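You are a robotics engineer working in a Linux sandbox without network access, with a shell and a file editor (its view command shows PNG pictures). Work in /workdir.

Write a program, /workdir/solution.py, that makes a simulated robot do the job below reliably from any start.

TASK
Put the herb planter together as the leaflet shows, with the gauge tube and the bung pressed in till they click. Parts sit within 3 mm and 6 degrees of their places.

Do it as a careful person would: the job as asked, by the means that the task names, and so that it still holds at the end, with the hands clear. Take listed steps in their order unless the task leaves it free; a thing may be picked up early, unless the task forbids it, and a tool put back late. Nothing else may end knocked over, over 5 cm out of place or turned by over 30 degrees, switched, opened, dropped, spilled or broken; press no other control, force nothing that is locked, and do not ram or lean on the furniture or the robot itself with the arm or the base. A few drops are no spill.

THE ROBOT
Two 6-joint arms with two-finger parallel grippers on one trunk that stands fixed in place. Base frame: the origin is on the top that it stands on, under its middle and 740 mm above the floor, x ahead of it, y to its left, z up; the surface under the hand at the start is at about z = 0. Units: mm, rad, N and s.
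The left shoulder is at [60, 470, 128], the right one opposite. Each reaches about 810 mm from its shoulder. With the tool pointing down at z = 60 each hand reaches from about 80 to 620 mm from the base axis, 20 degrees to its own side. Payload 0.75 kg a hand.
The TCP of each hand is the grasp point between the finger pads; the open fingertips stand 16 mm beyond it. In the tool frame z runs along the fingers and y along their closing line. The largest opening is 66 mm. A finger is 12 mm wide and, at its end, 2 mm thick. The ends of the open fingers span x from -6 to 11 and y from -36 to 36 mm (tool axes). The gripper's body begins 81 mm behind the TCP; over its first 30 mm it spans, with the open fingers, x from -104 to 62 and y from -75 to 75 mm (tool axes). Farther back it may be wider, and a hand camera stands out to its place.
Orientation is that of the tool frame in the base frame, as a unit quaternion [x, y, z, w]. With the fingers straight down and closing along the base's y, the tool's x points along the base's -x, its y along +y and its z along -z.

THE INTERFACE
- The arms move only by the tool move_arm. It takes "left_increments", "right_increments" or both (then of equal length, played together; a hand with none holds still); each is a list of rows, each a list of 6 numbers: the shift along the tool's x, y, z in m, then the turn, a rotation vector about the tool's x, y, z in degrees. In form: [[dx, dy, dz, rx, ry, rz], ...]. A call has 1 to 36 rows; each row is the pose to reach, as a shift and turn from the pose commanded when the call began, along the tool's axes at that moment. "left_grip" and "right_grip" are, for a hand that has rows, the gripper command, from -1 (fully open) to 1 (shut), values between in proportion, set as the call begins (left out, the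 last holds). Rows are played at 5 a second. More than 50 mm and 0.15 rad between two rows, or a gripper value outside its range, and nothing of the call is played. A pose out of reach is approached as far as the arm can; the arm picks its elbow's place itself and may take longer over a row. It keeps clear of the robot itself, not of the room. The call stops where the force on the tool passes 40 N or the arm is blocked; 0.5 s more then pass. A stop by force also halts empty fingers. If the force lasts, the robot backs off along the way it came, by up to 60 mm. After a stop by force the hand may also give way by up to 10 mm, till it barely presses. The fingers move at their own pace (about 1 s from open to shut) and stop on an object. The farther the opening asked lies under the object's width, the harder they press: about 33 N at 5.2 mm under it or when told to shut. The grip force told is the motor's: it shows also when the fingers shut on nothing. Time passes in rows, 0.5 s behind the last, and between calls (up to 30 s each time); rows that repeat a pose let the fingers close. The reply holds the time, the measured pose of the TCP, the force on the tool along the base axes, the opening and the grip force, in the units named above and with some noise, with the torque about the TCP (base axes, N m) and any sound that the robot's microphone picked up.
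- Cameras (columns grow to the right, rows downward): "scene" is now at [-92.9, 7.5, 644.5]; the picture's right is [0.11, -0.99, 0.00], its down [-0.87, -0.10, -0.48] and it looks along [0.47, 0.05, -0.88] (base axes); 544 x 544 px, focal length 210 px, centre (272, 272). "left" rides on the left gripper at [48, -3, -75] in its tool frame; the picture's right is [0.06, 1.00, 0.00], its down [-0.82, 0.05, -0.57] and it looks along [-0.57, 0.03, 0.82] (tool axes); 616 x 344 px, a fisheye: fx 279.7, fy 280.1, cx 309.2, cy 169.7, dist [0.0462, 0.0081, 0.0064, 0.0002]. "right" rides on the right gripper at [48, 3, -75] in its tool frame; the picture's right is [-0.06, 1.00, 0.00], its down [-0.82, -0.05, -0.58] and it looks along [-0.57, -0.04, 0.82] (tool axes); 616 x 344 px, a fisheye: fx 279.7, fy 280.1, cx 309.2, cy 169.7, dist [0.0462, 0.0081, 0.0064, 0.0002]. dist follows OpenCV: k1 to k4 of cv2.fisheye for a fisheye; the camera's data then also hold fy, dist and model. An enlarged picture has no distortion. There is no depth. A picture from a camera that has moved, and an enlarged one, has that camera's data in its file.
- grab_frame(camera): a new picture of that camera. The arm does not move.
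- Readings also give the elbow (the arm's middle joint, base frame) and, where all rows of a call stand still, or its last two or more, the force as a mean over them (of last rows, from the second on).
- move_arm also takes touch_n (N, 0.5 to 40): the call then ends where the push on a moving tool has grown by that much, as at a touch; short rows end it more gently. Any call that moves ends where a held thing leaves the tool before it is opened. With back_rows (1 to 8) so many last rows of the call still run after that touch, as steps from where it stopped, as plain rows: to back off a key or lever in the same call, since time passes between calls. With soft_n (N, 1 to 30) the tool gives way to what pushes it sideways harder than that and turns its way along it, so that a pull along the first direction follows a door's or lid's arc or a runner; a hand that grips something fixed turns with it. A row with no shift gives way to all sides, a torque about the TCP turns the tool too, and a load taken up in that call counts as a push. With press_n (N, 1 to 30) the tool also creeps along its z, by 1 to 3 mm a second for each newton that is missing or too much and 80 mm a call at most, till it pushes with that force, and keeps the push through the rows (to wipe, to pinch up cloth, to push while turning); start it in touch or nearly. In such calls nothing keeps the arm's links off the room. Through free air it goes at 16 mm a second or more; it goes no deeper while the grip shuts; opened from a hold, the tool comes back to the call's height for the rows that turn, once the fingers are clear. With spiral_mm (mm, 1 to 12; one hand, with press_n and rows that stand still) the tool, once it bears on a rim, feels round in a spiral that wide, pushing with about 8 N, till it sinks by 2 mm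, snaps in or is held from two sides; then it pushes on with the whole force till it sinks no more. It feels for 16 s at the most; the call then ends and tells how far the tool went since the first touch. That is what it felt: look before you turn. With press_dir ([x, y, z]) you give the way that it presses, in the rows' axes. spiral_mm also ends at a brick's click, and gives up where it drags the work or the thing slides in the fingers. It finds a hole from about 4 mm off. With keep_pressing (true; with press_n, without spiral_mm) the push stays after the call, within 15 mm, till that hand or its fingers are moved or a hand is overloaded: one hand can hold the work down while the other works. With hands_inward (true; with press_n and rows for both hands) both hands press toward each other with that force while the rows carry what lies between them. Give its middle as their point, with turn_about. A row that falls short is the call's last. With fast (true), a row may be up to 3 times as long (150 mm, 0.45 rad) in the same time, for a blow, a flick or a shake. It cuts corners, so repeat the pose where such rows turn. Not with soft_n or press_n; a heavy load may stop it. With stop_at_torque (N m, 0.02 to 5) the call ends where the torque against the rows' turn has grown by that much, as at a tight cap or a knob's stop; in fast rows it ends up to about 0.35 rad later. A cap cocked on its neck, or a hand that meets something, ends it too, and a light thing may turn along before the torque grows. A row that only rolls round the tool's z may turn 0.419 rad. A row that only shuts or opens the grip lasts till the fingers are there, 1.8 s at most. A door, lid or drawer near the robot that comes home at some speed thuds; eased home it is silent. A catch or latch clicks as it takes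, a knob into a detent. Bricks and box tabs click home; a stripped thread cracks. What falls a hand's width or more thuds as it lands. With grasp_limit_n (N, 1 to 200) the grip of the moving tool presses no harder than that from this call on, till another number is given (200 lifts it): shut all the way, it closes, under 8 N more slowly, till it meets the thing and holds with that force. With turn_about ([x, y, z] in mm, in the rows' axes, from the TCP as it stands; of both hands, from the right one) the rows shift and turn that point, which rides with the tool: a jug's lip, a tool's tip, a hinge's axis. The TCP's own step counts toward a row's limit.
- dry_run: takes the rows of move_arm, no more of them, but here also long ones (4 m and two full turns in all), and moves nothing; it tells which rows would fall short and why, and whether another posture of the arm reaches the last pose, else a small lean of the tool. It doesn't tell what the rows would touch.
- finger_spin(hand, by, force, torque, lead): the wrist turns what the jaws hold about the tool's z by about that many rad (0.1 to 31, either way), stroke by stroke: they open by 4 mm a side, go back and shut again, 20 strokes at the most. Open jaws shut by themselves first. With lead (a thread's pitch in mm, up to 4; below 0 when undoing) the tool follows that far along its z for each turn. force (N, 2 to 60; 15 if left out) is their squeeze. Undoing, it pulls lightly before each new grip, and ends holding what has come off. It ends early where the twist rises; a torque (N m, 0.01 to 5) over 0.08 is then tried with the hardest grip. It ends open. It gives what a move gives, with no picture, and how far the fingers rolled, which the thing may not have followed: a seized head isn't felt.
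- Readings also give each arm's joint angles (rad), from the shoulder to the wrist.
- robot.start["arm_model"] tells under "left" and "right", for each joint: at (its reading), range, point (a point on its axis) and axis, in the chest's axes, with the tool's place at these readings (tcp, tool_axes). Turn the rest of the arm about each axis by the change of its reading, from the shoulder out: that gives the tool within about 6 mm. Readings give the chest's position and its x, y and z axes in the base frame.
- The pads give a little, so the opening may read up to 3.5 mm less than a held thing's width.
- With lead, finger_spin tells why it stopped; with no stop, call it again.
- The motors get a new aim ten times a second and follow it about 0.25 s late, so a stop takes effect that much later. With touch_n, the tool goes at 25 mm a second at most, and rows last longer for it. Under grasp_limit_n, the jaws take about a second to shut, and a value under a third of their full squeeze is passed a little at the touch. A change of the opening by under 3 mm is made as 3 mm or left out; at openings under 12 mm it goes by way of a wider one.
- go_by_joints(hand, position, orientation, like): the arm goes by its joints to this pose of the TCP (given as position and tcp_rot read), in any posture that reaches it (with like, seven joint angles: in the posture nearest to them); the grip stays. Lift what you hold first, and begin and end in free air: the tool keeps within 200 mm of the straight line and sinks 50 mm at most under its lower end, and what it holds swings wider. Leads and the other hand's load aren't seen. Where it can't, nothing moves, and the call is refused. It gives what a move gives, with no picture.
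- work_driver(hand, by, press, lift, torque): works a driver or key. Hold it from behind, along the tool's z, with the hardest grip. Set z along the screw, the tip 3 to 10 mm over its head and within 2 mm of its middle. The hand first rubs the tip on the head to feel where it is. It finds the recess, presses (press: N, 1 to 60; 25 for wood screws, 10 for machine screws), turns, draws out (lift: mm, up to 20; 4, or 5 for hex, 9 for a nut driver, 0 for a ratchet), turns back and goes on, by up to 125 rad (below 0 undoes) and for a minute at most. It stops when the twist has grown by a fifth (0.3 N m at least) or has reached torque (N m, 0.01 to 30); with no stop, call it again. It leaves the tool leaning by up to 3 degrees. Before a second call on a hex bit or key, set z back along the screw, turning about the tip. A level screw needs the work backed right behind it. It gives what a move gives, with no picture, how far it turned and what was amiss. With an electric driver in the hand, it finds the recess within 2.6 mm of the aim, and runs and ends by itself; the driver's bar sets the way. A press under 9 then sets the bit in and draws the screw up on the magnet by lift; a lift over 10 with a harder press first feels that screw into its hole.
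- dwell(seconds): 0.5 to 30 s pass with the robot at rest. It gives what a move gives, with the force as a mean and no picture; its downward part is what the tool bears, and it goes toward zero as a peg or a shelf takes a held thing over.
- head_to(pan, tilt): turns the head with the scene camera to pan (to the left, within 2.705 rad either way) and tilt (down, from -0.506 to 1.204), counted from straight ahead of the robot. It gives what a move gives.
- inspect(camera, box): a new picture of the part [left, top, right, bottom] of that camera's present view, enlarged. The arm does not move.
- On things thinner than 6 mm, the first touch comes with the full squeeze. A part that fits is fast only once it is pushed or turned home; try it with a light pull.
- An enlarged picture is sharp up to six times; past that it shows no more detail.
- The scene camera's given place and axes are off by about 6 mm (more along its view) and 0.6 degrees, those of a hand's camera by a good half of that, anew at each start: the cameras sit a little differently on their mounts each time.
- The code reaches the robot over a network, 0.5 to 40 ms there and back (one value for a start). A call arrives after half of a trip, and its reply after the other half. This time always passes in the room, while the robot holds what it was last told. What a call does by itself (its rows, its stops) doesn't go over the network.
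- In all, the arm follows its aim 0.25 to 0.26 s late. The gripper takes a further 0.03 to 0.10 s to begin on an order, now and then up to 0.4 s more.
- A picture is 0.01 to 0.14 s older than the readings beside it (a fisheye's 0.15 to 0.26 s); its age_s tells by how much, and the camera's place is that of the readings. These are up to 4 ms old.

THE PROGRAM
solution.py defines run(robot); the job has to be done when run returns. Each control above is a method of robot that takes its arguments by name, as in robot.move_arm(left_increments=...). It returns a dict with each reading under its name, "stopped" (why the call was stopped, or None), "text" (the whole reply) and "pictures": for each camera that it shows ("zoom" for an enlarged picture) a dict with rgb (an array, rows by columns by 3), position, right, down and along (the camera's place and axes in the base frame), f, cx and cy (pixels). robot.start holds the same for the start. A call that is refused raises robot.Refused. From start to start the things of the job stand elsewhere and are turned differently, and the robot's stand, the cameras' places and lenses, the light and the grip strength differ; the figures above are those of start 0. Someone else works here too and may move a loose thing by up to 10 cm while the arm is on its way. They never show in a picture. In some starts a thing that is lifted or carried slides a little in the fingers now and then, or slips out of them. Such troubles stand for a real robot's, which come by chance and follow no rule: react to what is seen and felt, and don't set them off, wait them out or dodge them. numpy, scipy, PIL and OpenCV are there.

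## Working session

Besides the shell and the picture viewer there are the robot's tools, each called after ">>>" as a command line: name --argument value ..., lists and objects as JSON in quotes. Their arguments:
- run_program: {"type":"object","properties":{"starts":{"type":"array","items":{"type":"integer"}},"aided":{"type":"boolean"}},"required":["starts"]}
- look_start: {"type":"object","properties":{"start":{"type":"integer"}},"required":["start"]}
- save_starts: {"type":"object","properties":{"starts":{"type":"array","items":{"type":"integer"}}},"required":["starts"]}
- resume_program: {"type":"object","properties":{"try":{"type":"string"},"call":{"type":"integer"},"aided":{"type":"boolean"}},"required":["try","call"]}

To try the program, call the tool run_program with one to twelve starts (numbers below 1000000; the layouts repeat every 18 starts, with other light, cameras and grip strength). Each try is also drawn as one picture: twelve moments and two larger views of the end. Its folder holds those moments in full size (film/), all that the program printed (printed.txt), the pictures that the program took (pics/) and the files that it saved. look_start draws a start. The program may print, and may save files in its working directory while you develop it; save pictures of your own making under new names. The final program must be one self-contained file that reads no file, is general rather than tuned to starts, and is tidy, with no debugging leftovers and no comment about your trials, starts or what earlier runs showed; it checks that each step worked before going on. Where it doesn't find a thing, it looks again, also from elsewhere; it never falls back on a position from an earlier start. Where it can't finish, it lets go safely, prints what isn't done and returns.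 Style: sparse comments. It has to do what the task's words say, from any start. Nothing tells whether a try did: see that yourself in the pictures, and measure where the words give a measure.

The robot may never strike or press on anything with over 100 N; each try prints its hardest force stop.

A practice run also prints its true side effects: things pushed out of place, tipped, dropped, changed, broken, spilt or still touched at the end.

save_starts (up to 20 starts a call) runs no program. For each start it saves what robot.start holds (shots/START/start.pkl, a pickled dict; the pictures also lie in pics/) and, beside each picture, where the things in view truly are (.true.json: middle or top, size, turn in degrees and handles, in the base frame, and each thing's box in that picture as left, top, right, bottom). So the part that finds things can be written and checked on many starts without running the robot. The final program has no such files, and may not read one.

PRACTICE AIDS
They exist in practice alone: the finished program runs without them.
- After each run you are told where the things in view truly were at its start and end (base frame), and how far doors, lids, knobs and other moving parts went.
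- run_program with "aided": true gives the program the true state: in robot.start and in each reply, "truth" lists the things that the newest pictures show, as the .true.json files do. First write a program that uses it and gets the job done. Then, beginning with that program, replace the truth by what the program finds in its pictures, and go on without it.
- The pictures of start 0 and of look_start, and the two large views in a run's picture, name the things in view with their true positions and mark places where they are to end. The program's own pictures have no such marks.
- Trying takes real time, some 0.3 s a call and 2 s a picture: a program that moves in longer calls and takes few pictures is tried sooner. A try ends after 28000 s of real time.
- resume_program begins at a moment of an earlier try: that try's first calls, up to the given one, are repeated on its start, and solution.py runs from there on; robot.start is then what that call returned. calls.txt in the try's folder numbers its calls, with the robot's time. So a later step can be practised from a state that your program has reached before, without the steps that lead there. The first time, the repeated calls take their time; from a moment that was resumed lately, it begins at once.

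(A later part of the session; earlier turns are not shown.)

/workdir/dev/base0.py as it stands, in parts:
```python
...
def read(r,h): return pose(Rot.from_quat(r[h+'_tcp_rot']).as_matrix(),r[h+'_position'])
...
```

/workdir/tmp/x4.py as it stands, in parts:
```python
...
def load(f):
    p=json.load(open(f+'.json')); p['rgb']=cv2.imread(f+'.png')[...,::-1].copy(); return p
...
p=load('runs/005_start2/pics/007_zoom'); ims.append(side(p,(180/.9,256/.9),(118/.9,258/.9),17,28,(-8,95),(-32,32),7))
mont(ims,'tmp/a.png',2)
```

```bash
cd /workdir && ls -la . dev runs && cat dev/a_core.py
```

```text
.:
total 60
drwxr-xr-x  8 agent agent  4096 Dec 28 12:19 .
drwxr-xr-x 22 root  root   4096 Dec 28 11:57 ..
drwxr-xr-x  2 agent agent  4096 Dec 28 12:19 dev
-rw-r--r--  1 agent agent   823 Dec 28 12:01 mont.py
drwxr-xr-x  2 agent agent  4096 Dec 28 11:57 pics
drwxr-xr-x 24 agent agent  4096 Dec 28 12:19 runs
drwxr-xr-x 20 agent agent  4096 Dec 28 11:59 shots
-rw-r--r--  1 agent agent 19521 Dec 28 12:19 solution.py
drwxr-xr-x  3 agent agent  4096 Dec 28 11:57 start0
drwxr-xr-x  2 agent agent  4096 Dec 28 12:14 tmp

dev:
total 60
drwxr-xr-x 2 agent agent  4096 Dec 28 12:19 .
drwxr-xr-x 8 agent agent  4096 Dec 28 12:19 ..
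-rw-r--r-- 1 agent agent 15817 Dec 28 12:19 a_core.py
-rw-r--r-- 1 agent agent  2448 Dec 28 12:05 base0.py
-rw-r--r-- 1 agent agent  1445 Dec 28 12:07 cam0.py
-rw-r--r-- 1 agent agent  4399 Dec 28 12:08 fit0.py
-rw-r--r-- 1 agent agent   701 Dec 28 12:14 kin0.py
-rw-r--r-- 1 agent agent  1442 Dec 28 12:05 t1.py
-rw-r--r-- 1 agent agent  1311 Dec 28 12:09 t2.py
-rw-r--r-- 1 agent agent  1363 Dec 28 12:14 t3.py
-rw-r--r-- 1 agent agent  3704 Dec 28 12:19 t4.py

runs:
total 96
drwxr-xr-x 24 agent agent 4096 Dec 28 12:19 .
drwxr-xr-x  8 agent agent 4096 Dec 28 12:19 ..
drwxr-xr-x  3 agent agent 4096 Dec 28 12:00 002_start1
drwxr-xr-x  4 agent agent 4096 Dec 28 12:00 003_start0
drwxr-xr-x  4 agent agent 4096 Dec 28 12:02 004_start0
drwxr-xr-x  4 agent agent 4096 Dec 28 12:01 004_start1
drwxr-xr-x  4 agent agent 4096 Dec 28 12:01 004_start2
drwxr-xr-x  4 agent agent 4096 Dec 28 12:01 004_start3
drwxr-xr-x  4 agent agent 4096 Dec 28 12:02 004_start4
drwxr-xr-x  4 agent agent 4096 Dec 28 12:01 004_start5
drwxr-xr-x  4 agent agent 4096 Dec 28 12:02 004_start6
drwxr-xr-x  4 agent agent 4096 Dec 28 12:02 004_start7
drwxr-xr-x  4 agent agent 4096 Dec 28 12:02 004_start8
drwxr-xr-x  4 agent agent 4096 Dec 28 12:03 005_start1
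drwxr-xr-x  4 agent agent 4096 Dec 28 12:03 005_start10
drwxr-xr-x  4 agent agent 4096 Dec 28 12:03 005_start13
drwxr-xr-x  4 agent agent 4096 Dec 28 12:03 005_start2
drwxr-xr-x  4 agent agent 4096 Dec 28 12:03 005_start3
drwxr-xr-x  4 agent agent 4096 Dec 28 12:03 005_start4
drwxr-xr-x  4 agent agent 4096 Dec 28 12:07 006_start9
drwxr-xr-x  4 agent agent 4096 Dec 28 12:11 007_start1
drwxr-xr-x  4 agent agent 4096 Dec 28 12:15 008_start12
drwxr-xr-x  4 agent agent 4096 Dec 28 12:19 009_start18
drwxr-xr-x  4 agent agent 4096 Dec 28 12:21 009_start19
"""Assemble the herb planter: float, deck, gauge tube, bung, then the three seedlings."""
import cv2
import numpy as np
from scipy.optimize import least_squares
from scipy.spatial import ConvexHull
from scipy.spatial.transform import Rotation

UP = np.array([0.0, 0.0, 1.0])
inv = np.linalg.inv
norm = np.linalg.norm


class Trouble(Exception):
    """A step went wrong; the job goes on from a fresh look."""


# ---------------------------------------------------------------- geometry

def unit(v):
    return v / (norm(v, axis=-1, keepdims=True) + 1e-12)


def spin(axis, angle):
    """Homogeneous turns about x, y or z (axis 0, 1, 2)."""
    angle = np.asarray(angle, float)
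    i, j = (axis + 1) % 3, (axis + 2) % 3
    T = np.zeros(angle.shape + (4, 4))
    T[..., axis, axis] = T[..., 3, 3] = 1
    T[..., i, i] = T[..., j, j] = np.cos(angle)
    T[..., j, i] = np.sin(angle)
    T[..., i, j] = -T[..., j, i]
    return T


def shift(v):
    v = np.asarray(v, float)
    T = np.zeros(v.shape[:-1] + (4, 4)) + np.eye(4)
    T[..., :3, 3] = v
    return T


def pose(R, p):
    T = shift(p)
    T[:3, :3] = R
    return T


def twist(x):
    return pose(cv2.Rodrigues(np.array(x[3:], float))[0], x[:3])


def untwist(T):
    return np.r_[T[:3, 3], Rotation.from_matrix(T[:3, :3]).as_rotvec()]


def flat(x, y, yaw, z=0.0):
    return shift([x, y, z]) @ spin(2, yaw)


def carry(T, points):
    return points @ np.swapaxes(T[..., :3, :3], -1, -2) + T[..., None, :3, 3]


def spot(T, point):
    return T[:3, :3] @ point + T[:3, 3]


def yaw_of(T):
    return np.arctan2(T[1, 0], T[0, 0])


def tilt_of(T):
    return np.degrees(np.arccos(np.clip(T[..., 2, 2], -1, 1)))


def lathe(profile, centre=(0, 0), sides=48):
    a = np.arange(sides) * 2 * np.pi / sides
    return np.vstack([np.c_[centre[0] + r * np.cos(a), centre[1] + r * np.sin(a), np.full(sides, z)]
                      for r, z in profile])


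def slab(half_x, half_y, radius, heights, sides=24):
    a = (np.arange(sides) + 0.5) * 2 * np.pi / sides
    x = np.sign(np.cos(a)) * (half_x - radius) + radius * np.cos(a) / np.cos(a[0])
    y = np.sign(np.sin(a)) * (half_y - radius) + radius * np.sin(a) / np.cos(a[0])
    return np.vstack([np.c_[x, y, np.full(sides, z)] for z in heights])


def box(xs, ys, zs):
    return np.array([[x, y, z] for x in xs for y in ys for z in zs], float)


def planes(points):
    return np.unique(ConvexHull(points).equations.round(4), axis=0)


# ---------------------------------------------------------------- shapes

class Shape:
    """Convex blocks that take up room, and convex faces (material, points) that show in pictures."""

    def __init__(self, blocks, faces=(), profile=None):
        self.blocks = [planes(b) for b in blocks]
        self.faces = list(faces)
        self.profile = profile
        corners = np.vstack(blocks)
        self.low, self.high = corners.min(0), corners.max(0)
        self.middle = (self.low + self.high) / 2
        self.balls = None
        if profile:
            rings = [(np.interp(z, *np.transpose(p)[::-1]), z) for _, p in profile
                     for z in np.linspace(p[0][1], p[-1][1], 2 + int(p[-1][1] - p[0][1]) // 15)]
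            self.balls = np.c_[lathe(rings, sides=8), np.zeros(8 * len(rings))]

    def distance(self, points, limit):
        out = np.full(len(points), float(limit), np.float32)
        near = np.flatnonzero(((points > self.low - limit) & (points < self.high + limit)).all(1))
        for block in self.blocks if len(near) else ():
            gaps = block[:, :3].astype(np.float32) @ points[near].T + block[:, 3:].astype(np.float32)
            out[near] = np.minimum(out[near], gaps.max(0))
        return out

    def hides(self, points, eye, margin):
        hidden = np.zeros(len(points), bool)
        for block in self.blocks:
            start = points @ block[:, :3].T + block[:, 3] - margin
            end = block[:, :3] @ eye + block[:, 3] - margin
            cut = start / np.where(abs(start - end) < 1e-9, 1e-9, start - end)
            enter = np.where(start > 0, np.where(end > 0, 2, cut), 0).max(1)
            leave = np.where((start <= 0) & (end > 0), cut, 1).min(1)
            hidden |= enter < leave
        return hidden


def turned(*profile):
    return Shape([lathe(p, sides=16) for _, p in profile], [(m, lathe(p)) for m, p in profile], profile)


def pot(colour):
    return turned((colour, [(17, 0), (18, 1), (23, 42)]), (colour, [(27, 42), (27, 54)]),
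                  ("leaf", [(12, 54), (18, 70), (16, 90)]))


def board(half_x, half_y):
    return Shape([slab(half_x, half_y, 10, (0, 18), 8)], [("wood", slab(half_x, half_y, 10, [18]))])


def fingers(opening):
    """The two jaws in the tool frame."""
    def jaw(side, sections):
        return np.vstack([box(xs, [side * (opening / 2 + t) for t in ts], [z]) for z, xs, ts in sections])
    tips = [(16, (-3, 4), (0, 1.5)), (-25, (-17, 17), (3, 17))]
    roots = [tips[1], (-50, (-28, 29), (4, 27)), (-80, (-22, 24), (4, 27))]
    return Shape([jaw(side, part) for side in (-1, 1) for part in (tips, roots)],
                 [("jaw", jaw(side, tips)) for side in (-1, 1)])


POTS = ("cress", "chive", "basil")
PARTS = ("float", "tube", "bung") + POTS
DECK_TOP, DECK_SEAT = 13.0, 54.0
HOLES = {"tube": (105, 20, 11.0), "bung": (105, -22, 9.1),
         "cress": (38, 0, 23.2), "chive": (-27, 0, 23.2), "basil": (-92, 0, 23.2)}
# Where the foot of each part belongs, in the tank's frame.
SEATS = {"deck": (0, 0, DECK_SEAT), "float": (105, 20, 3), "tube": (105, 20, 59), "bung": (105, -22, 58),
         "cress": (38, 0, 25), "chive": (-27, 0, 25), "basil": (-92, 0, 25)}
WELL = [(16, 3), (16, 25)]
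SHAPES = {
    "tank": Shape([box((-135, 135), sorted((s * 44, s * 47.5)), (0, 60)) for s in (-1, 1)]
                  + [box(sorted((s * 131.5, s * 135)), (-47.5, 47.5), (0, 60)) for s in (-1, 1)]
                  + [box((-135, 135), (-47.5, 47.5), (0, 3)), lathe(WELL, SEATS["float"], 16)],
                  [("white", slab(135.1, 47.5, 8.2, (1, 59.6))), ("well", lathe(WELL, SEATS["float"]))]),
    "deck": Shape([slab(135, 47.5, 8.5, (0, DECK_TOP), 8)],
                  [("deck", slab(135, 47.5, 8.5, [DECK_TOP]))]
                  + [("hole", lathe([(r, DECK_TOP)], (x, y))) for x, y, r in HOLES.values()]),
    "float": turned(("white", [(11, 0), (12.5, 1.5), (12.5, 28), (10.5, 30)]), ("red", [(2.6, 30), (2.6, 70)]),
                    ("red", [(6.2, 70), (6.2, 82), (2.7, 89)])),
    "tube": turned(("glass", [(9.5, 0), (10.8, 2), (10.8, 8)]), ("white", [(14.4, 8), (14.4, 13)]),
                   ("glass", [(10.9, 13), (10.9, 60)]), ("white", [(11.2, 60), (11.2, 63.5), (9.7, 65)])),
    "bung": turned(("green", [(7.5, 0), (8.8, 2), (8.8, 9)]), ("green", [(12.5, 9), (12.5, 21.5), (11, 23)])),
    "cress": pot("yellow"), "chive": pot("blue"), "basil": pot("orange"),
    "gauge board": board(37.5, 100), "seedling board": board(42.5, 115),
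    "leaflet": Shape([np.r_[box((-210, 210), (-97, 97), [0]), box((-210, 210), (-1, 1), [265])]],
                     [("white", np.r_[box((-210, 210), [-96], [1]), box((-210, 210), [0], [265])])]),
    "stand": Shape([lathe([(52, 0), (52, 15)], sides=12),
                    np.r_[lathe([(26, 0)], sides=8), lathe([(26, 560)], (-90, 0), 8)]]
                   + [lathe([(110, 0), (110, 20), (70, 85)], (60, s * 470), 12) for s in (-1, 1)]),
}


def hand_balls(opening):
    """Balls (x, y, z, radius) in the tool frame that cover the gripper, its camera and its bracket."""
    balls = []
    for z, half, inner, outer in ((15, 3, 0, 2), (11, 4.5, 0, 3.5), (6, 6, 0.5, 5.5), (0, 8, 1, 7.5), (-8, 11, 1.5, 11),
                                  (-18, 15, 2, 15), (-31, 20, 3, 21), (-47, 28, 4, 28), (-64, 27, 4, 28)):
        r = (outer - inner) / 2
        balls += [(0.5 + x, s * (opening / 2 + inner + r), z, r) for s in (-1, 1)
                  for x in np.linspace(r - half, half - r, 3)]
    balls += [(x, y, -94, 19) for x in (-10, 14) for y in np.linspace(-62, 62, 7)]
    balls += [(52, 0, -80, 17), (32, 0, -88, 14), (-30, 0, -115, 24), (-52, 0, -120, 22)]
    balls += [(x, y, z, 16) for x, z in ((-101, -101), (-109, -116), (-82, -112), (-78, -130), (-94, -126))
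              for y in (-14, 14)]
    balls += [(0, 0, z, 40) for z in (-130, -165, -200)]
    return np.array(balls, float)


def clearance(world, poses, balls, limit=30.0, table=True):
    """The least gap between the balls, carried to each pose, and the things of the world."""
    points = carry(poses, balls[..., :3]).astype(np.float32)
    radius = np.broadcast_to(balls[..., 3], points.shape[:-1])
    gap = (points[..., 2] - radius).min(-1) if table else np.full(points.shape[:-2], limit)
    for name, T in world.items():
        local = carry(inv(T).astype(np.float32), points.reshape(-1, 3))
        far = SHAPES[name].distance(local, limit + balls[..., 3].max()).reshape(radius.shape)
        gap = np.minimum(gap, (far - radius).min(-1))
    return np.minimum(gap, limit)


def without(world, *names):
    return {name: T for name, T in world.items() if name not in names}


# ---------------------------------------------------------------- arms

UPPER_ARM, FOREARM, HAND, KINK = 305.9, 300.0, 199.7, 0.1958
JOINT_LOW = np.array([-3.0, -1.7, 0.42, -2.4, 0.3, -2.93])
JOINT_HIGH = np.array([3.0, 1.17, 3.0, 2.4, 2.12, 2.93])
LEVER = np.array([450, 450, 350, 200, 200, 60])
WIDEST = 66.0


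class Arm:
    """Joint values are as the motors read them; poses are where the tool truly is."""

    def __init__(self, robot, name):
        self.robot, self.name = robot, name
        start = robot.start
        self.shoulder = np.add(start["chest position"], start["arm_model"][name]["point"][1])
        self.side = np.sign(self.shoulder[1])
        self.offset = np.zeros(6)
        self.lag = np.array([[-2, -12, -8, -4, -4, -3], [2, 9, 6, 4, 4, 3]]) / 1000
        self.take(start)
        self.aim = self.q.copy()
        self.mount = inv(self.read) @ camera_pose(start["pictures"][name])
        self.mount[:3, 3] = 48, -3 * self.side, -75
        self.rest = self.joints(flat(290, 480 * self.side, 0, 270) @ spin(1, np.pi - 0.15))
        self.reference = None

    def take(self, reply):
        self.reply = reply
        self.read = pose(Rotation.from_quat(reply[self.name + "_tcp_rot"]).as_matrix(), reply[self.name + "_position"])
        self.q = self.solve(self.read)
        self.opening = reply[self.name + "_width"]
        self.force = np.array(reply[self.name + "_contact_force"])

    def links(self, q):
        """Elbow, wrist and tool frames of the ideal arm."""
        base = shift(self.shoulder) @ spin(2, q[..., 0])
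        elbow = base @ spin(1, q[..., 1] + KINK) @ shift(UPPER_ARM * UP)
        wrist = elbow @ spin(1, q[..., 2] - KINK) @ shift(FOREARM * UP)
        return elbow, wrist, wrist @ spin(2, q[..., 3]) @ spin(1, q[..., 4]) @ spin(2, q[..., 5]) @ shift(HAND * UP)

    def solve(self, T):
        w = T[..., :3, 3] - HAND * T[..., :3, 2] - self.shoulder
        r, d = np.hypot(w[..., 0], w[..., 1]), norm(w, axis=-1)
        azimuth = np.arctan2(w[..., 1], w[..., 0])
        bend = np.arccos(np.clip((UPPER_ARM ** 2 + d * d - FOREARM ** 2) / (2 * UPPER_ARM * d), -1, 1))
        upper = np.arctan2(r, w[..., 2]) - bend
        fore = np.arctan2(r - UPPER_ARM * np.sin(upper), w[..., 2] - UPPER_ARM * np.cos(upper))
        M = spin(1, -fore) @ spin(2, -azimuth) @ T
        return np.stack([azimuth, upper - KINK, fore - upper + KINK, np.arctan2(M[..., 1, 2], M[..., 0, 2]),
                         np.arccos(np.clip(M[..., 2, 2], -1, 1)), np.arctan2(M[..., 2, 1], -M[..., 2, 0])], -1)

    def tool(self, q=None):
        return self.links((self.q if q is None else q) + self.offset)[2]

    def joints(self, T):
        return self.solve(T) - self.offset

    def slack(self, T):
        q = self.joints(T)
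        return np.minimum(q - JOINT_LOW, JOINT_HIGH - q).min(-1)

    def room(self, world, q, balls, limit=30.0):
        """Clearance of the hand, what it holds and the forearm."""
        _, wrist, tool = self.links(q + self.offset)
        forearm = np.array([(0, 0, z, 42) for z in (-40, -90, -150, -220, -290)], float)
        return np.minimum(clearance(world, tool, balls, limit), clearance(without(world, "stand"), wrist, forearm, limit))

    def play(self, path, opening=None, **options):
        """Command the joint rows of path; returns why they were cut short, or None."""
        if opening is not None:
            options[self.name + "_grip"] = float(np.clip(1 - 2 * opening / WIDEST, -1, 1))
        for first in range(0, len(path), 36):
            part = np.array(path[first:first + 36])
            steps = [untwist(T) for T in inv(self.links(self.aim)[2]) @ self.links(part)[2]]
            rows = (np.array(steps) * ([0.001] * 3 + [180 / np.pi] * 3)).tolist()
            self.take(self.robot.move_arm(**{self.name + "_increments": rows}, **options))
            text = self.reply["text"]
            if self.reply["stopped"] or "out of reach" in text:
                self.aim = self.q.copy()
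                return self.reply["stopped"] or "out of reach"
            self.aim = part[-1]
        return None

    def sweep(self, waypoints, pace=1.0, **options):
        """Go through joint waypoints, easing in and out."""
        points = np.array([self.aim, *waypoints])
        fine = np.vstack([np.linspace(a, b, 30, endpoint=False) for a, b in zip(points, points[1:])] + [points[-1:]])
        T = self.links(fine)[2]
        turn = norm(np.diff(T[:, :3, :3], axis=0), axis=(1, 2)) / np.sqrt(2)
        length = np.r_[0, np.cumsum(np.maximum(norm(np.diff(T[:, :3, 3], axis=0), axis=1) / 44, turn / 0.135) + 1e-9)]
        count = int(np.ceil(length[-1] / pace)) + 3
        speed = np.minimum(1, np.minimum(np.arange(1, count + 1), np.arange(count, 0, -1)) / 2.5)
        marks = np.cumsum(speed) / speed.sum() * length[-1]
        return self.play(np.transpose([np.interp(marks, length, column) for column in fine.T]), **options)

    def wait(self, rows=2, **options):
        return self.play([self.aim] * rows, **options)


def camera_pose(picture):
    u, _, v = np.linalg.svd(np.c_[picture["right"], picture["down"], picture["along"]])
    return pose(u @ v, picture["position"])


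def route(arm, world, goal, balls, want=25.0):
    """Joint waypoints to goal that keep the wanted gap, or as much of it as both ends have."""
    start, rng = arm.q, np.random.default_rng(0)
    ends = arm.room(world, np.array([start, goal]), balls, want)
    t = np.linspace(0, 1, 15)[:, None]
    best, best_cost = None, np.inf
    for spread in (0, 0.1, 0.2, 0.35, 0.5):
        count = 60 if spread else 1
        noise = spread * (rng.normal(size=(count, 1, 6)) * [0.5, 0.5, 0.5, 0.3, 0.5, 0.5] + [0, -0.7, 0, 0, 0, 0])
        vias = start + (goal - start) * rng.uniform([0.05, 0.55], [0.45, 0.95], (count, 2))[..., None] + noise
        vias = np.clip(vias, np.minimum(JOINT_LOW, start), np.maximum(JOINT_HIGH, start))
        nodes = [np.tile(start, (count, 1)), vias[:, 0], vias[:, 1], np.tile(goal, (count, 1))]
        paths = np.concatenate([a[:, None] + (b - a)[:, None] * t for a, b in zip(nodes, nodes[1:])], 1)
        gone = np.cumsum(norm(np.diff(paths, axis=1, prepend=paths[:, :1]) * LEVER, axis=2), 1)
        need = np.minimum(want, np.minimum(ends[0] - 1 + 0.15 * gone, ends[1] - 1 + 0.15 * (gone[:, -1:] - gone)))
        short = (need - arm.room(world, paths, balls, want)).max(1).clip(0)
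        cost = 100 * short + gone[:, -1]
        k = cost.argmin()
        if cost[k] < best_cost:
            best, best_cost, lack = [*vias[k], goal], cost[k], short[k]
        if lack < 1:
            break
    if lack > 0.6 * want:
        raise Trouble(f"no free way for the {arm.name} arm")
    return best
```

```bash
cd /workdir && cat dev/t4.py && cat dev/cam0.py dev/fit0.py
```

```text
import pickle
NAMES={'planter tank':'tank','planter deck':'deck','basil seedling':'basil','chive seedling':'chive','cress seedling':'cress','level float':'float','gauge tube':'tube','filler bung':'bung','planter leaflet':'leaflet','gauge board':'gauge board','seedling board':'seedling board'}
def run(robot):
    arms=[Arm(robot,'left'),Arm(robot,'right')]
    tr={NAMES[t['name']]:t for t in robot.start['truth']}
    world={'stand':np.eye(4)}
    if 'leaflet' not in tr: tr['leaflet']=dict(centre=[470,0,133],yaw=-88,tilt=0,size=[420,193,265])
    for n,t in tr.items():
        c=np.array(t['centre']); world[n]=flat(c[0],c[1],np.radians(t['yaw']),c[2]-t['size'][2]/2)
    balls=hand_balls(66); out=[]
    def go(a,q,w=35):
        why=a.sweep(route(a,world,q,balls,w))
        if why: print(why,[l for l in a.reply['text'].split('\n') if 'reach' in l or 'stop' in l])
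    for a in arms: go(a,a.rest)
    robot.head_to(pan=0,tilt=1.05)
    def survey():
        pic=robot.grab_frame(camera='scene')['pictures']['scene']; pics=[pic]
        for u,v,s in ((-.36,0,.37),(.36,0,.37),(-.45,.55,.46),(.45,.55,.46)):
            f=pic['f']; pics.append(robot.inspect(camera='scene',box=[int(272+f*(u-s)),int(272+f*(v-s)),int(272+f*(u+s)),int(272+f*(v+s))])['pictures']['zoom'])
        return pics
    out.append(dict(kind='survey',pics=survey()))
    rng=np.random.default_rng(0)
    marks=np.vstack([carry(world['tank'],slab(135,47,8,[60],8)),carry(world['deck'],slab(135,47,8,[13],8)),carry(world['deck'],np.array([[x,y,13] for x,y,r in HOLES.values()]))])
    def snap(a,kind,zoom=None):
        a.wait(1)
        if zoom is None: r=robot.grab_frame(camera=a.name); p=r['pictures'][a.name]
        else: r=robot.inspect(camera=a.name,box=zoom); p=r['pictures']['zoom']
        out.append(dict(kind=kind,arm=a.name,q=a.q.copy(),aim=a.aim.copy(),pic=p,opening=a.opening,truth=r['truth'],force=a.force))
    for a in arms:
        N=3000; c=marks.mean(0)
        T=shift(np.c_[rng.uniform(60,400,N),c[1]+a.side*rng.uniform(-30,280,N),rng.uniform(90,190,N)])@spin(2,rng.uniform(-np.pi,np.pi,N))@spin(1,np.pi-rng.uniform(0,0.9,N))@spin(2,rng.uniform(-np.pi,np.pi,N))
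        T=T[a.slack(T)>0.05]; q=a.joints(T); T=T[a.room(world,q,balls,45)>=44]
        X=carry(inv(T@a.mount),marks); th=np.arctan2(np.hypot(X[...,0],X[...,1]),X[...,2]); uv=X[...,:2]*(th/np.hypot(X[...,0],X[...,1]))[...,None]
        seen=(abs(uv[...,0])<0.95)&(uv[...,1]>-0.56)&((uv[...,1]<-0.15+0.3*abs(uv[...,0]))|((abs(uv[...,0])<0.3)&(uv[...,1]<0.55)))
        T=T[seen.mean(1)>=0.55]; q=a.joints(T); W=np.array([2,2,1.5,1,1,.6]); sel=[int(np.argmin(norm((q-np.median(q,0))*W,axis=1)))]
        for k in range(6): sel.append(int(np.argmax(np.min([norm((q-q[s])*W,axis=1) for s in sel],0))))
        todo=sel[1:]; cur=sel[0]
        while True:
            go(a,q[cur]); snap(a,'calib')
            if not todo: break
            cur=min(todo,key=lambda s:norm((q[s]-q[cur])*W)); todo.remove(cur)
        for n in (POTS if a.side>0 else PARTS[:3]):
            c=np.array(tr[n]['centre'])
            T=shift(c+[0,0,50 if tr[n]['tilt']<30 and n!='bung' else 30])@spin(2,rng.uniform(-np.pi,np.pi,200))@spin(1,np.pi-rng.uniform(0,0.6,200))@spin(2,rng.uniform(-np.pi,np.pi,200))@shift([-10,0,-55])
            T=T[a.slack(T)>0.05]; q=a.joints(T); q=q[a.room(world,q,balls,25)>=22]
            if len(q): go(a,q[0],25); snap(a,n,[160,0,460,200])
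        go(a,a.rest); snap(a,'jaws',[160,60,460,260])
    out.append(dict(kind='survey',pics=survey()[:0] if 0 else []))
    for e in out:
        for p in e.get('pics',[])+([e['pic']] if 'pic' in e else []): p['rgb']=cv2.imencode('.png',p['rgb'])[1]
    pickle.dump(out,open('data.pkl','wb'))
import numpy as np, cv2, pickle
from scipy.spatial.transform import Rotation as Rot
def campose(p):
    R=np.c_[p['right'],p['down'],p['along']]; U,_,V=np.linalg.svd(R); T=np.eye(4); T[:3,:3]=U@V; T[:3,3]=p['position']; return T
def projc(p,X):
    if p.get('model')=='fisheye':
        r=np.hypot(X[...,0],X[...,1])+1e-9; th=np.arctan2(r,X[...,2]); k=p['dist']; t2=th*th
        s=th*(1+t2*(k[0]+t2*(k[1]+t2*(k[2]+t2*k[3]))))/r
    else: s=1/X[...,2]
    return np.stack([p['cx']+p['f']*s*X[...,0],p['cy']+p.get('fy',p['f'])*s*X[...,1]],-1)
def proj(p,X,T=None):
    T=campose(p) if T is None else T
    return projc(p,(X-T[:3,3])@T[:3,:3])
def rect(p,o,ex,ey,xr,yr,res=4,T=None,grid=10):
    xs=np.arange(xr[0],xr[1],1/res); ys=np.arange(yr[1],yr[0],-1/res)
    X=np.array(o,float)+xs[None,:,None]*np.array(ex)+ys[:,None,None]*np.array(ey)
    uv=proj(p,X,T).astype(np.float32)
    im=cv2.remap(p['rgb'][...,::-1],uv[...,0],uv[...,1],cv2.INTER_CUBIC)
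    if grid:
        for x in range(int(np.ceil(xr[0]/grid))*grid,int(xr[1]),grid):
            for y in range(int(np.ceil(yr[0]/grid))*grid,int(yr[1]),grid):
                cv2.circle(im,(int((x-xr[0])*res),int((yr[1]-y)*res)),2 if x*y==0 else 1,(0,0,255),-1)
            cv2.putText(im,str(x),(int((x-xr[0])*res)-8,10),0,0.3,(0,255,255))
        for y in range(int(np.ceil(yr[0]/grid))*grid,int(yr[1]),grid): cv2.putText(im,str(y),(0,int((yr[1]-y)*res)+3),0,0.3,(0,255,255))
    return im
from cam0 import *
from scipy.optimize import least_squares
def pose(R,p):
    T=np.eye(4); T[:3,:3]=R; T[:3,3]=p; return T
def rv(v): return Rot.from_rotvec(v).as_matrix()
def exp6(x): return pose(rv(x[3:]),x[:3])
def flat(x,y,yaw,z=0): return pose(rv([0,0,yaw]),[x,y,z])
def ap(T,X): return X@T[:3,:3].T+T[:3,3]
def ring(c,r,z,n): 
    a=np.arange(n)*2*np.pi/n; return np.c_[c[0]+r*np.cos(a),c[1]+r*np.sin(a),np.full(n,z)]
def rrect(hx,hy,r,z,nx=30,ny=10,nc=3):
    out=[]
    for k,(sx,sy) in enumerate([(1,1),(-1,1),(-1,-1),(1,-1)]):
        a=k*np.pi/2+np.linspace(0,np.pi/2,nc+2); c=np.array([sx*(hx-r),sy*(hy-r)])
        P=c+r*np.c_[np.cos(a),np.sin(a)]; out.append(P)
        n=nx if k%2==0 else ny; L=2*((hx if k%2==0 else hy)-r); d=np.array([[-1,0],[0,-1],[1,0],[0,1]][k])
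        out.append(P[-1]+np.arange(1,n)[:,None]/n*L*d)
    P=np.vstack(out); return np.c_[P,np.full(len(P),z)]
def tang(P): 
    D=np.roll(P,-1,0)-np.roll(P,1,0); return D/np.linalg.norm(D,axis=1,keepdims=True)
def prep(p):
    lab=cv2.cvtColor(p['rgb'].astype(np.float32)/255,cv2.COLOR_RGB2Lab); lab[...,1:]*=2
    p['lab']=cv2.GaussianBlur(lab,(0,0),0.8)
    dark=(cv2.GaussianBlur(p['rgb'].max(2),(0,0),1.5)<75).astype(np.uint8)
    n,lb,st,_=cv2.connectedComponentsWithStats(dark)
    big=np.isin(lb,[i for i in range(1,n) if st[i,4]>3000])
    p['mask']=cv2.dilate(big.astype(np.uint8),np.ones((7,7),np.uint8))
    p['mask'][:3]=1;p['mask'][-3:]=1;p['mask'][:,:3]=1;p['mask'][:,-3:]=1
def samp(im,uv,border=0):
    uv=uv.astype(np.float32); return cv2.remap(im,uv[...,0],uv[...,1],cv2.INTER_LINEAR,borderMode=cv2.BORDER_CONSTANT,borderValue=border)
def measure(p,C,X,D,w,sig):
    uv=proj(p,X,C); t=proj(p,X+D*0.5,C)-uv; t/=np.linalg.norm(t,axis=1,keepdims=True); n=np.c_[-t[:,1],t[:,0]]
    s=np.arange(-w-1,w+1.01,0.5); P=uv[:,None]+s[None,:,None]*n[:,None]
    prof=sum(samp(p['lab'],P+k*t[:,None]) for k in (-1.5,0,1.5))/3
    g=np.linalg.norm(prof[:,2:]-prof[:,:-2],axis=2); s=s[1:-1]
    m=samp(p['mask'].astype(np.float32),P,1)[:,1:-1]>0
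    pk=(g[:,1:-1]>=g[:,:-2])&(g[:,1:-1]>g[:,2:])&~m[:,1:-1]
    sc=np.where(pk,np.minimum(g[:,1:-1],6)*np.exp(-s[1:-1]**2/(2*sig**2)),0)
    k=sc.argmax(1)+1; i=np.arange(len(k)); a,b,c=g[i,k-1],g[i,k],g[i,k+1]
    off=s[k]+0.5*np.clip(0.5*(a-c)/np.minimum(a-2*b+c,-1e-6),-1,1)
    ok=(sc.max(1)>1.0)&~m[:,len(s)//2]
    return uv+off[:,None]*n,n,ok
G0=dict(dx=135,dy=47.5,dr=8,h0=-92,h1=-27,h2=38,hr=23.4,tx=105,ty=21,tr=11.3,bx=105,by=-22,br=9.3,kx=135,ky=47.5,kr=8,kbx=135,kby=47.5,wx=105,wy=21,wz=25,wo=16.5,wi=14,kz=59.5,kbz=1)
def model(G,Td,Tt,C):
    cur=[rrect(G['dx'],G['dy'],G['dr'],13)]+[ring((G[k],0),G['hr'],13,24)[::-1] for k in ('h0','h1','h2')]+[ring((G['tx'],G['ty']),G['tr'],13,16)[::-1],ring((G['bx'],G['by']),G['br'],13,16)[::-1]]
    X=[ap(Td,c) for c in cur]
    cur2=[rrect(G['kx'],G['ky'],G['kr'],G['kz']),rrect(G['kbx'],G['kby'],G['kr'],G['kbz']),ring((G['wx'],G['wy']),G['wo'],G['wz'],24),ring((G['wx'],G['wy']),G['wi'],G['wz'],24)[::-1]]
    X+=[ap(Tt,c) for c in cur2]
    D=[tang(x) for x in X]; vis=[]
    for k,(x,d) in enumerate(zip(X,D)):
        out=np.cross(d,[0,0,1]); facing=np.sum(out*(C[:3,3]-x),1)>0
        v=np.ones(len(x),bool)
        if k in (6,8,9): v=~facing
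        if k==7: v=facing
        if k!=6 and k!=7:
            c=ap(np.linalg.inv(Tt),C[:3,3]); y=ap(np.linalg.inv(Tt),x); q=y+(c-y)*((60-y[:,2])/(c[2]-y[:,2]))[:,None]
            v&=((abs(q[:,0])<129)&(abs(q[:,1])<41)) if k>7 else ~((abs(q[:,0])<138)&(abs(q[:,1])<51))
        vis.append(v)
    return np.vstack(X),np.vstack(D),np.concatenate(vis)
def draw(p,C,X,ok,M=None,sc=2):
    im=cv2.resize(p['rgb'][...,::-1],None,fx=sc,fy=sc,interpolation=cv2.INTER_CUBIC)
    for u in proj(p,X[ok],C): cv2.circle(im,tuple(np.round((u+0.5)*sc-0.5).astype(int)),1,(0,0,255),-1)
    return im
def fitcam(p,C,G,Td,Tt,sched=((30,20),(25,15),(20,10),(12,6),(8,4),(5,2),(4,1.5),(3,1))):
    for w,sig in sched:
        X,D,v=model(G,Td,Tt,C); M,n,ok=measure(p,C,X,D,w,sig); ok&=v
        if ok.sum()<30: return C,0
        f=lambda x:np.r_[np.sum((proj(p,X[ok],C@exp6(x))-M[ok])*n[ok],1),x[:3]/30*sig,x[3:]/0.1*sig]
        r=least_squares(f,np.zeros(6),loss='cauchy',f_scale=sig/2,x_scale=[1,1,1,.005,.005,.005]); C=C@exp6(r.x)
    uv=proj(p,X,C); inim=v&(samp(p['mask'].astype(np.float32),uv[None],1)[0]==0)
    return C,(abs(r.fun[:-6])<0.8).sum()/max(1,inim.sum())
```

```bash
cd /workdir && python3 - <<'E'
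import re
s=open('dev/t4.py').read()
s=s.replace("box=[int(272+f*(u-s)),int(272+f*(v-s)),int(272+f*(u+s)),int(272+f*(v+s))]","box=np.clip([272+f*(u-s),272+f*(v-s),272+f*(u+s),272+f*(v+s)],0,544).astype(int).tolist()")
open('dev/t4.py','w').write(s)
import pickle,cv2,numpy as np,sys
sys.path.insert(0,'.')
d=pickle.load(open('runs/009_start19/data.pkl','rb'))
for e in d: print(e['kind'],e.get('arm'),np.round(e.get('q',0),2), [ (p['f'],p['cx'],p['cy']) for p in e.get('pics',[])])
ims=[cv2.imdecode(p['rgb'],1)[...,::-1] for p in d[0]['pics']]
cv2.imwrite('tmp/a.png',np.vstack([np.hstack(ims[:3]),np.hstack(ims[3:]+[ims[0]*0])]))
ims=[cv2.resize(cv2.imdecode(e['pic']['rgb'],1)[...,::-1],None,fx=.65,fy=.65,interpolation=cv2.INTER_AREA) for e in d if e['kind']=='calib']
while len(ims)%4: ims.append(ims[0]*0)
cv2.imwrite('tmp/b.png',np.vstack([np.hstack(ims[i:i+4]) for i in range(0,len(ims),4)]))
ims=[cv2.resize(cv2.imdecode(e['pic']['rgb'],1)[...,::-1],None,fx=.65,fy=.65,interpolation=cv2.INTER_AREA) for e in d if e['kind'] not in('calib','survey')]
while len(ims)%4: ims.append(ims[0]*0)
cv2.imwrite('tmp/c.png',np.vstack([np.hstack(ims[i:i+4]) for i in range(0,len(ims),4)]))
E
cat runs/009_start19/printed.txt | head -20; tail -5 runs/009_start19/calls.txt
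```

```text
survey None 0 [(204.6, 272.0, 272.0), (732.2, 536.8, 273.8), (732.2, 10.7, 273.8), (588.9, 538.2, -50.4), (588.9, 8.6, -50.4)]
calib left [-1.26  0.04  1.82 -0.05  1.26 -0.19] []
calib left [-1.36  0.6   0.92  0.12  1.73 -2.17] []
calib left [-1.08  0.78  0.59 -0.09  2.06  1.26] []
calib left [-0.44  0.05  1.72 -0.18  1.46  2.62] []
calib left [-1.1  -0.97  2.74  0.06  0.54  1.49] []
calib left [-1.87 -1.1   2.7   0.39  0.98 -2.44] []
calib left [-0.31 -0.31  2.37 -0.99  0.71 -2.22] []
cress left [-1.77 -0.41  2.37  0.03  1.17  1.76] []
chive left [-0.77  0.09  1.66  0.03  1.43 -1.3 ] []
basil left [-0.87 -0.28  2.08 -0.02  1.29 -0.68] []
jaws left [ 0.06 -0.5   1.93 -0.02  1.58  0.06] []
calib right [ 0.99 -0.03  1.82  0.11  1.39 -0.01] []
calib right [ 1.14 -0.61  2.71 -0.92  0.4   1.4 ] []
calib right [ 0.82 -0.82  2.79  0.98  0.66 -1.06] []
calib right [ 2.03 -0.57  2.61 -0.97  0.91 -2.59] []
calib right [ 2.35 -0.55  2.59 -0.92  1.37  2.15] []
calib right [0.96 0.8  0.49 0.18 1.84 2.25] []
calib right [ 1.46  0.95  0.48 -0.72  2.03 -2.49] []
float right [ 1.15  0.39  1.35  0.01  1.71 -0.84] []
tube right [ 0.97 -0.05  2.12 -0.32  1.14  0.55] []
bung right [ 0.96  0.38  1.49 -0.01  1.4   0.29] []
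jaws right [-0.06 -0.51  1.93  0.03  1.58 -0.06] []
survey None 0 []
73 122.6 s move_arm
74 122.7 s inspect
75 125.9 s move_arm
76 126.6 s move_arm
77 126.6 s inspect
```

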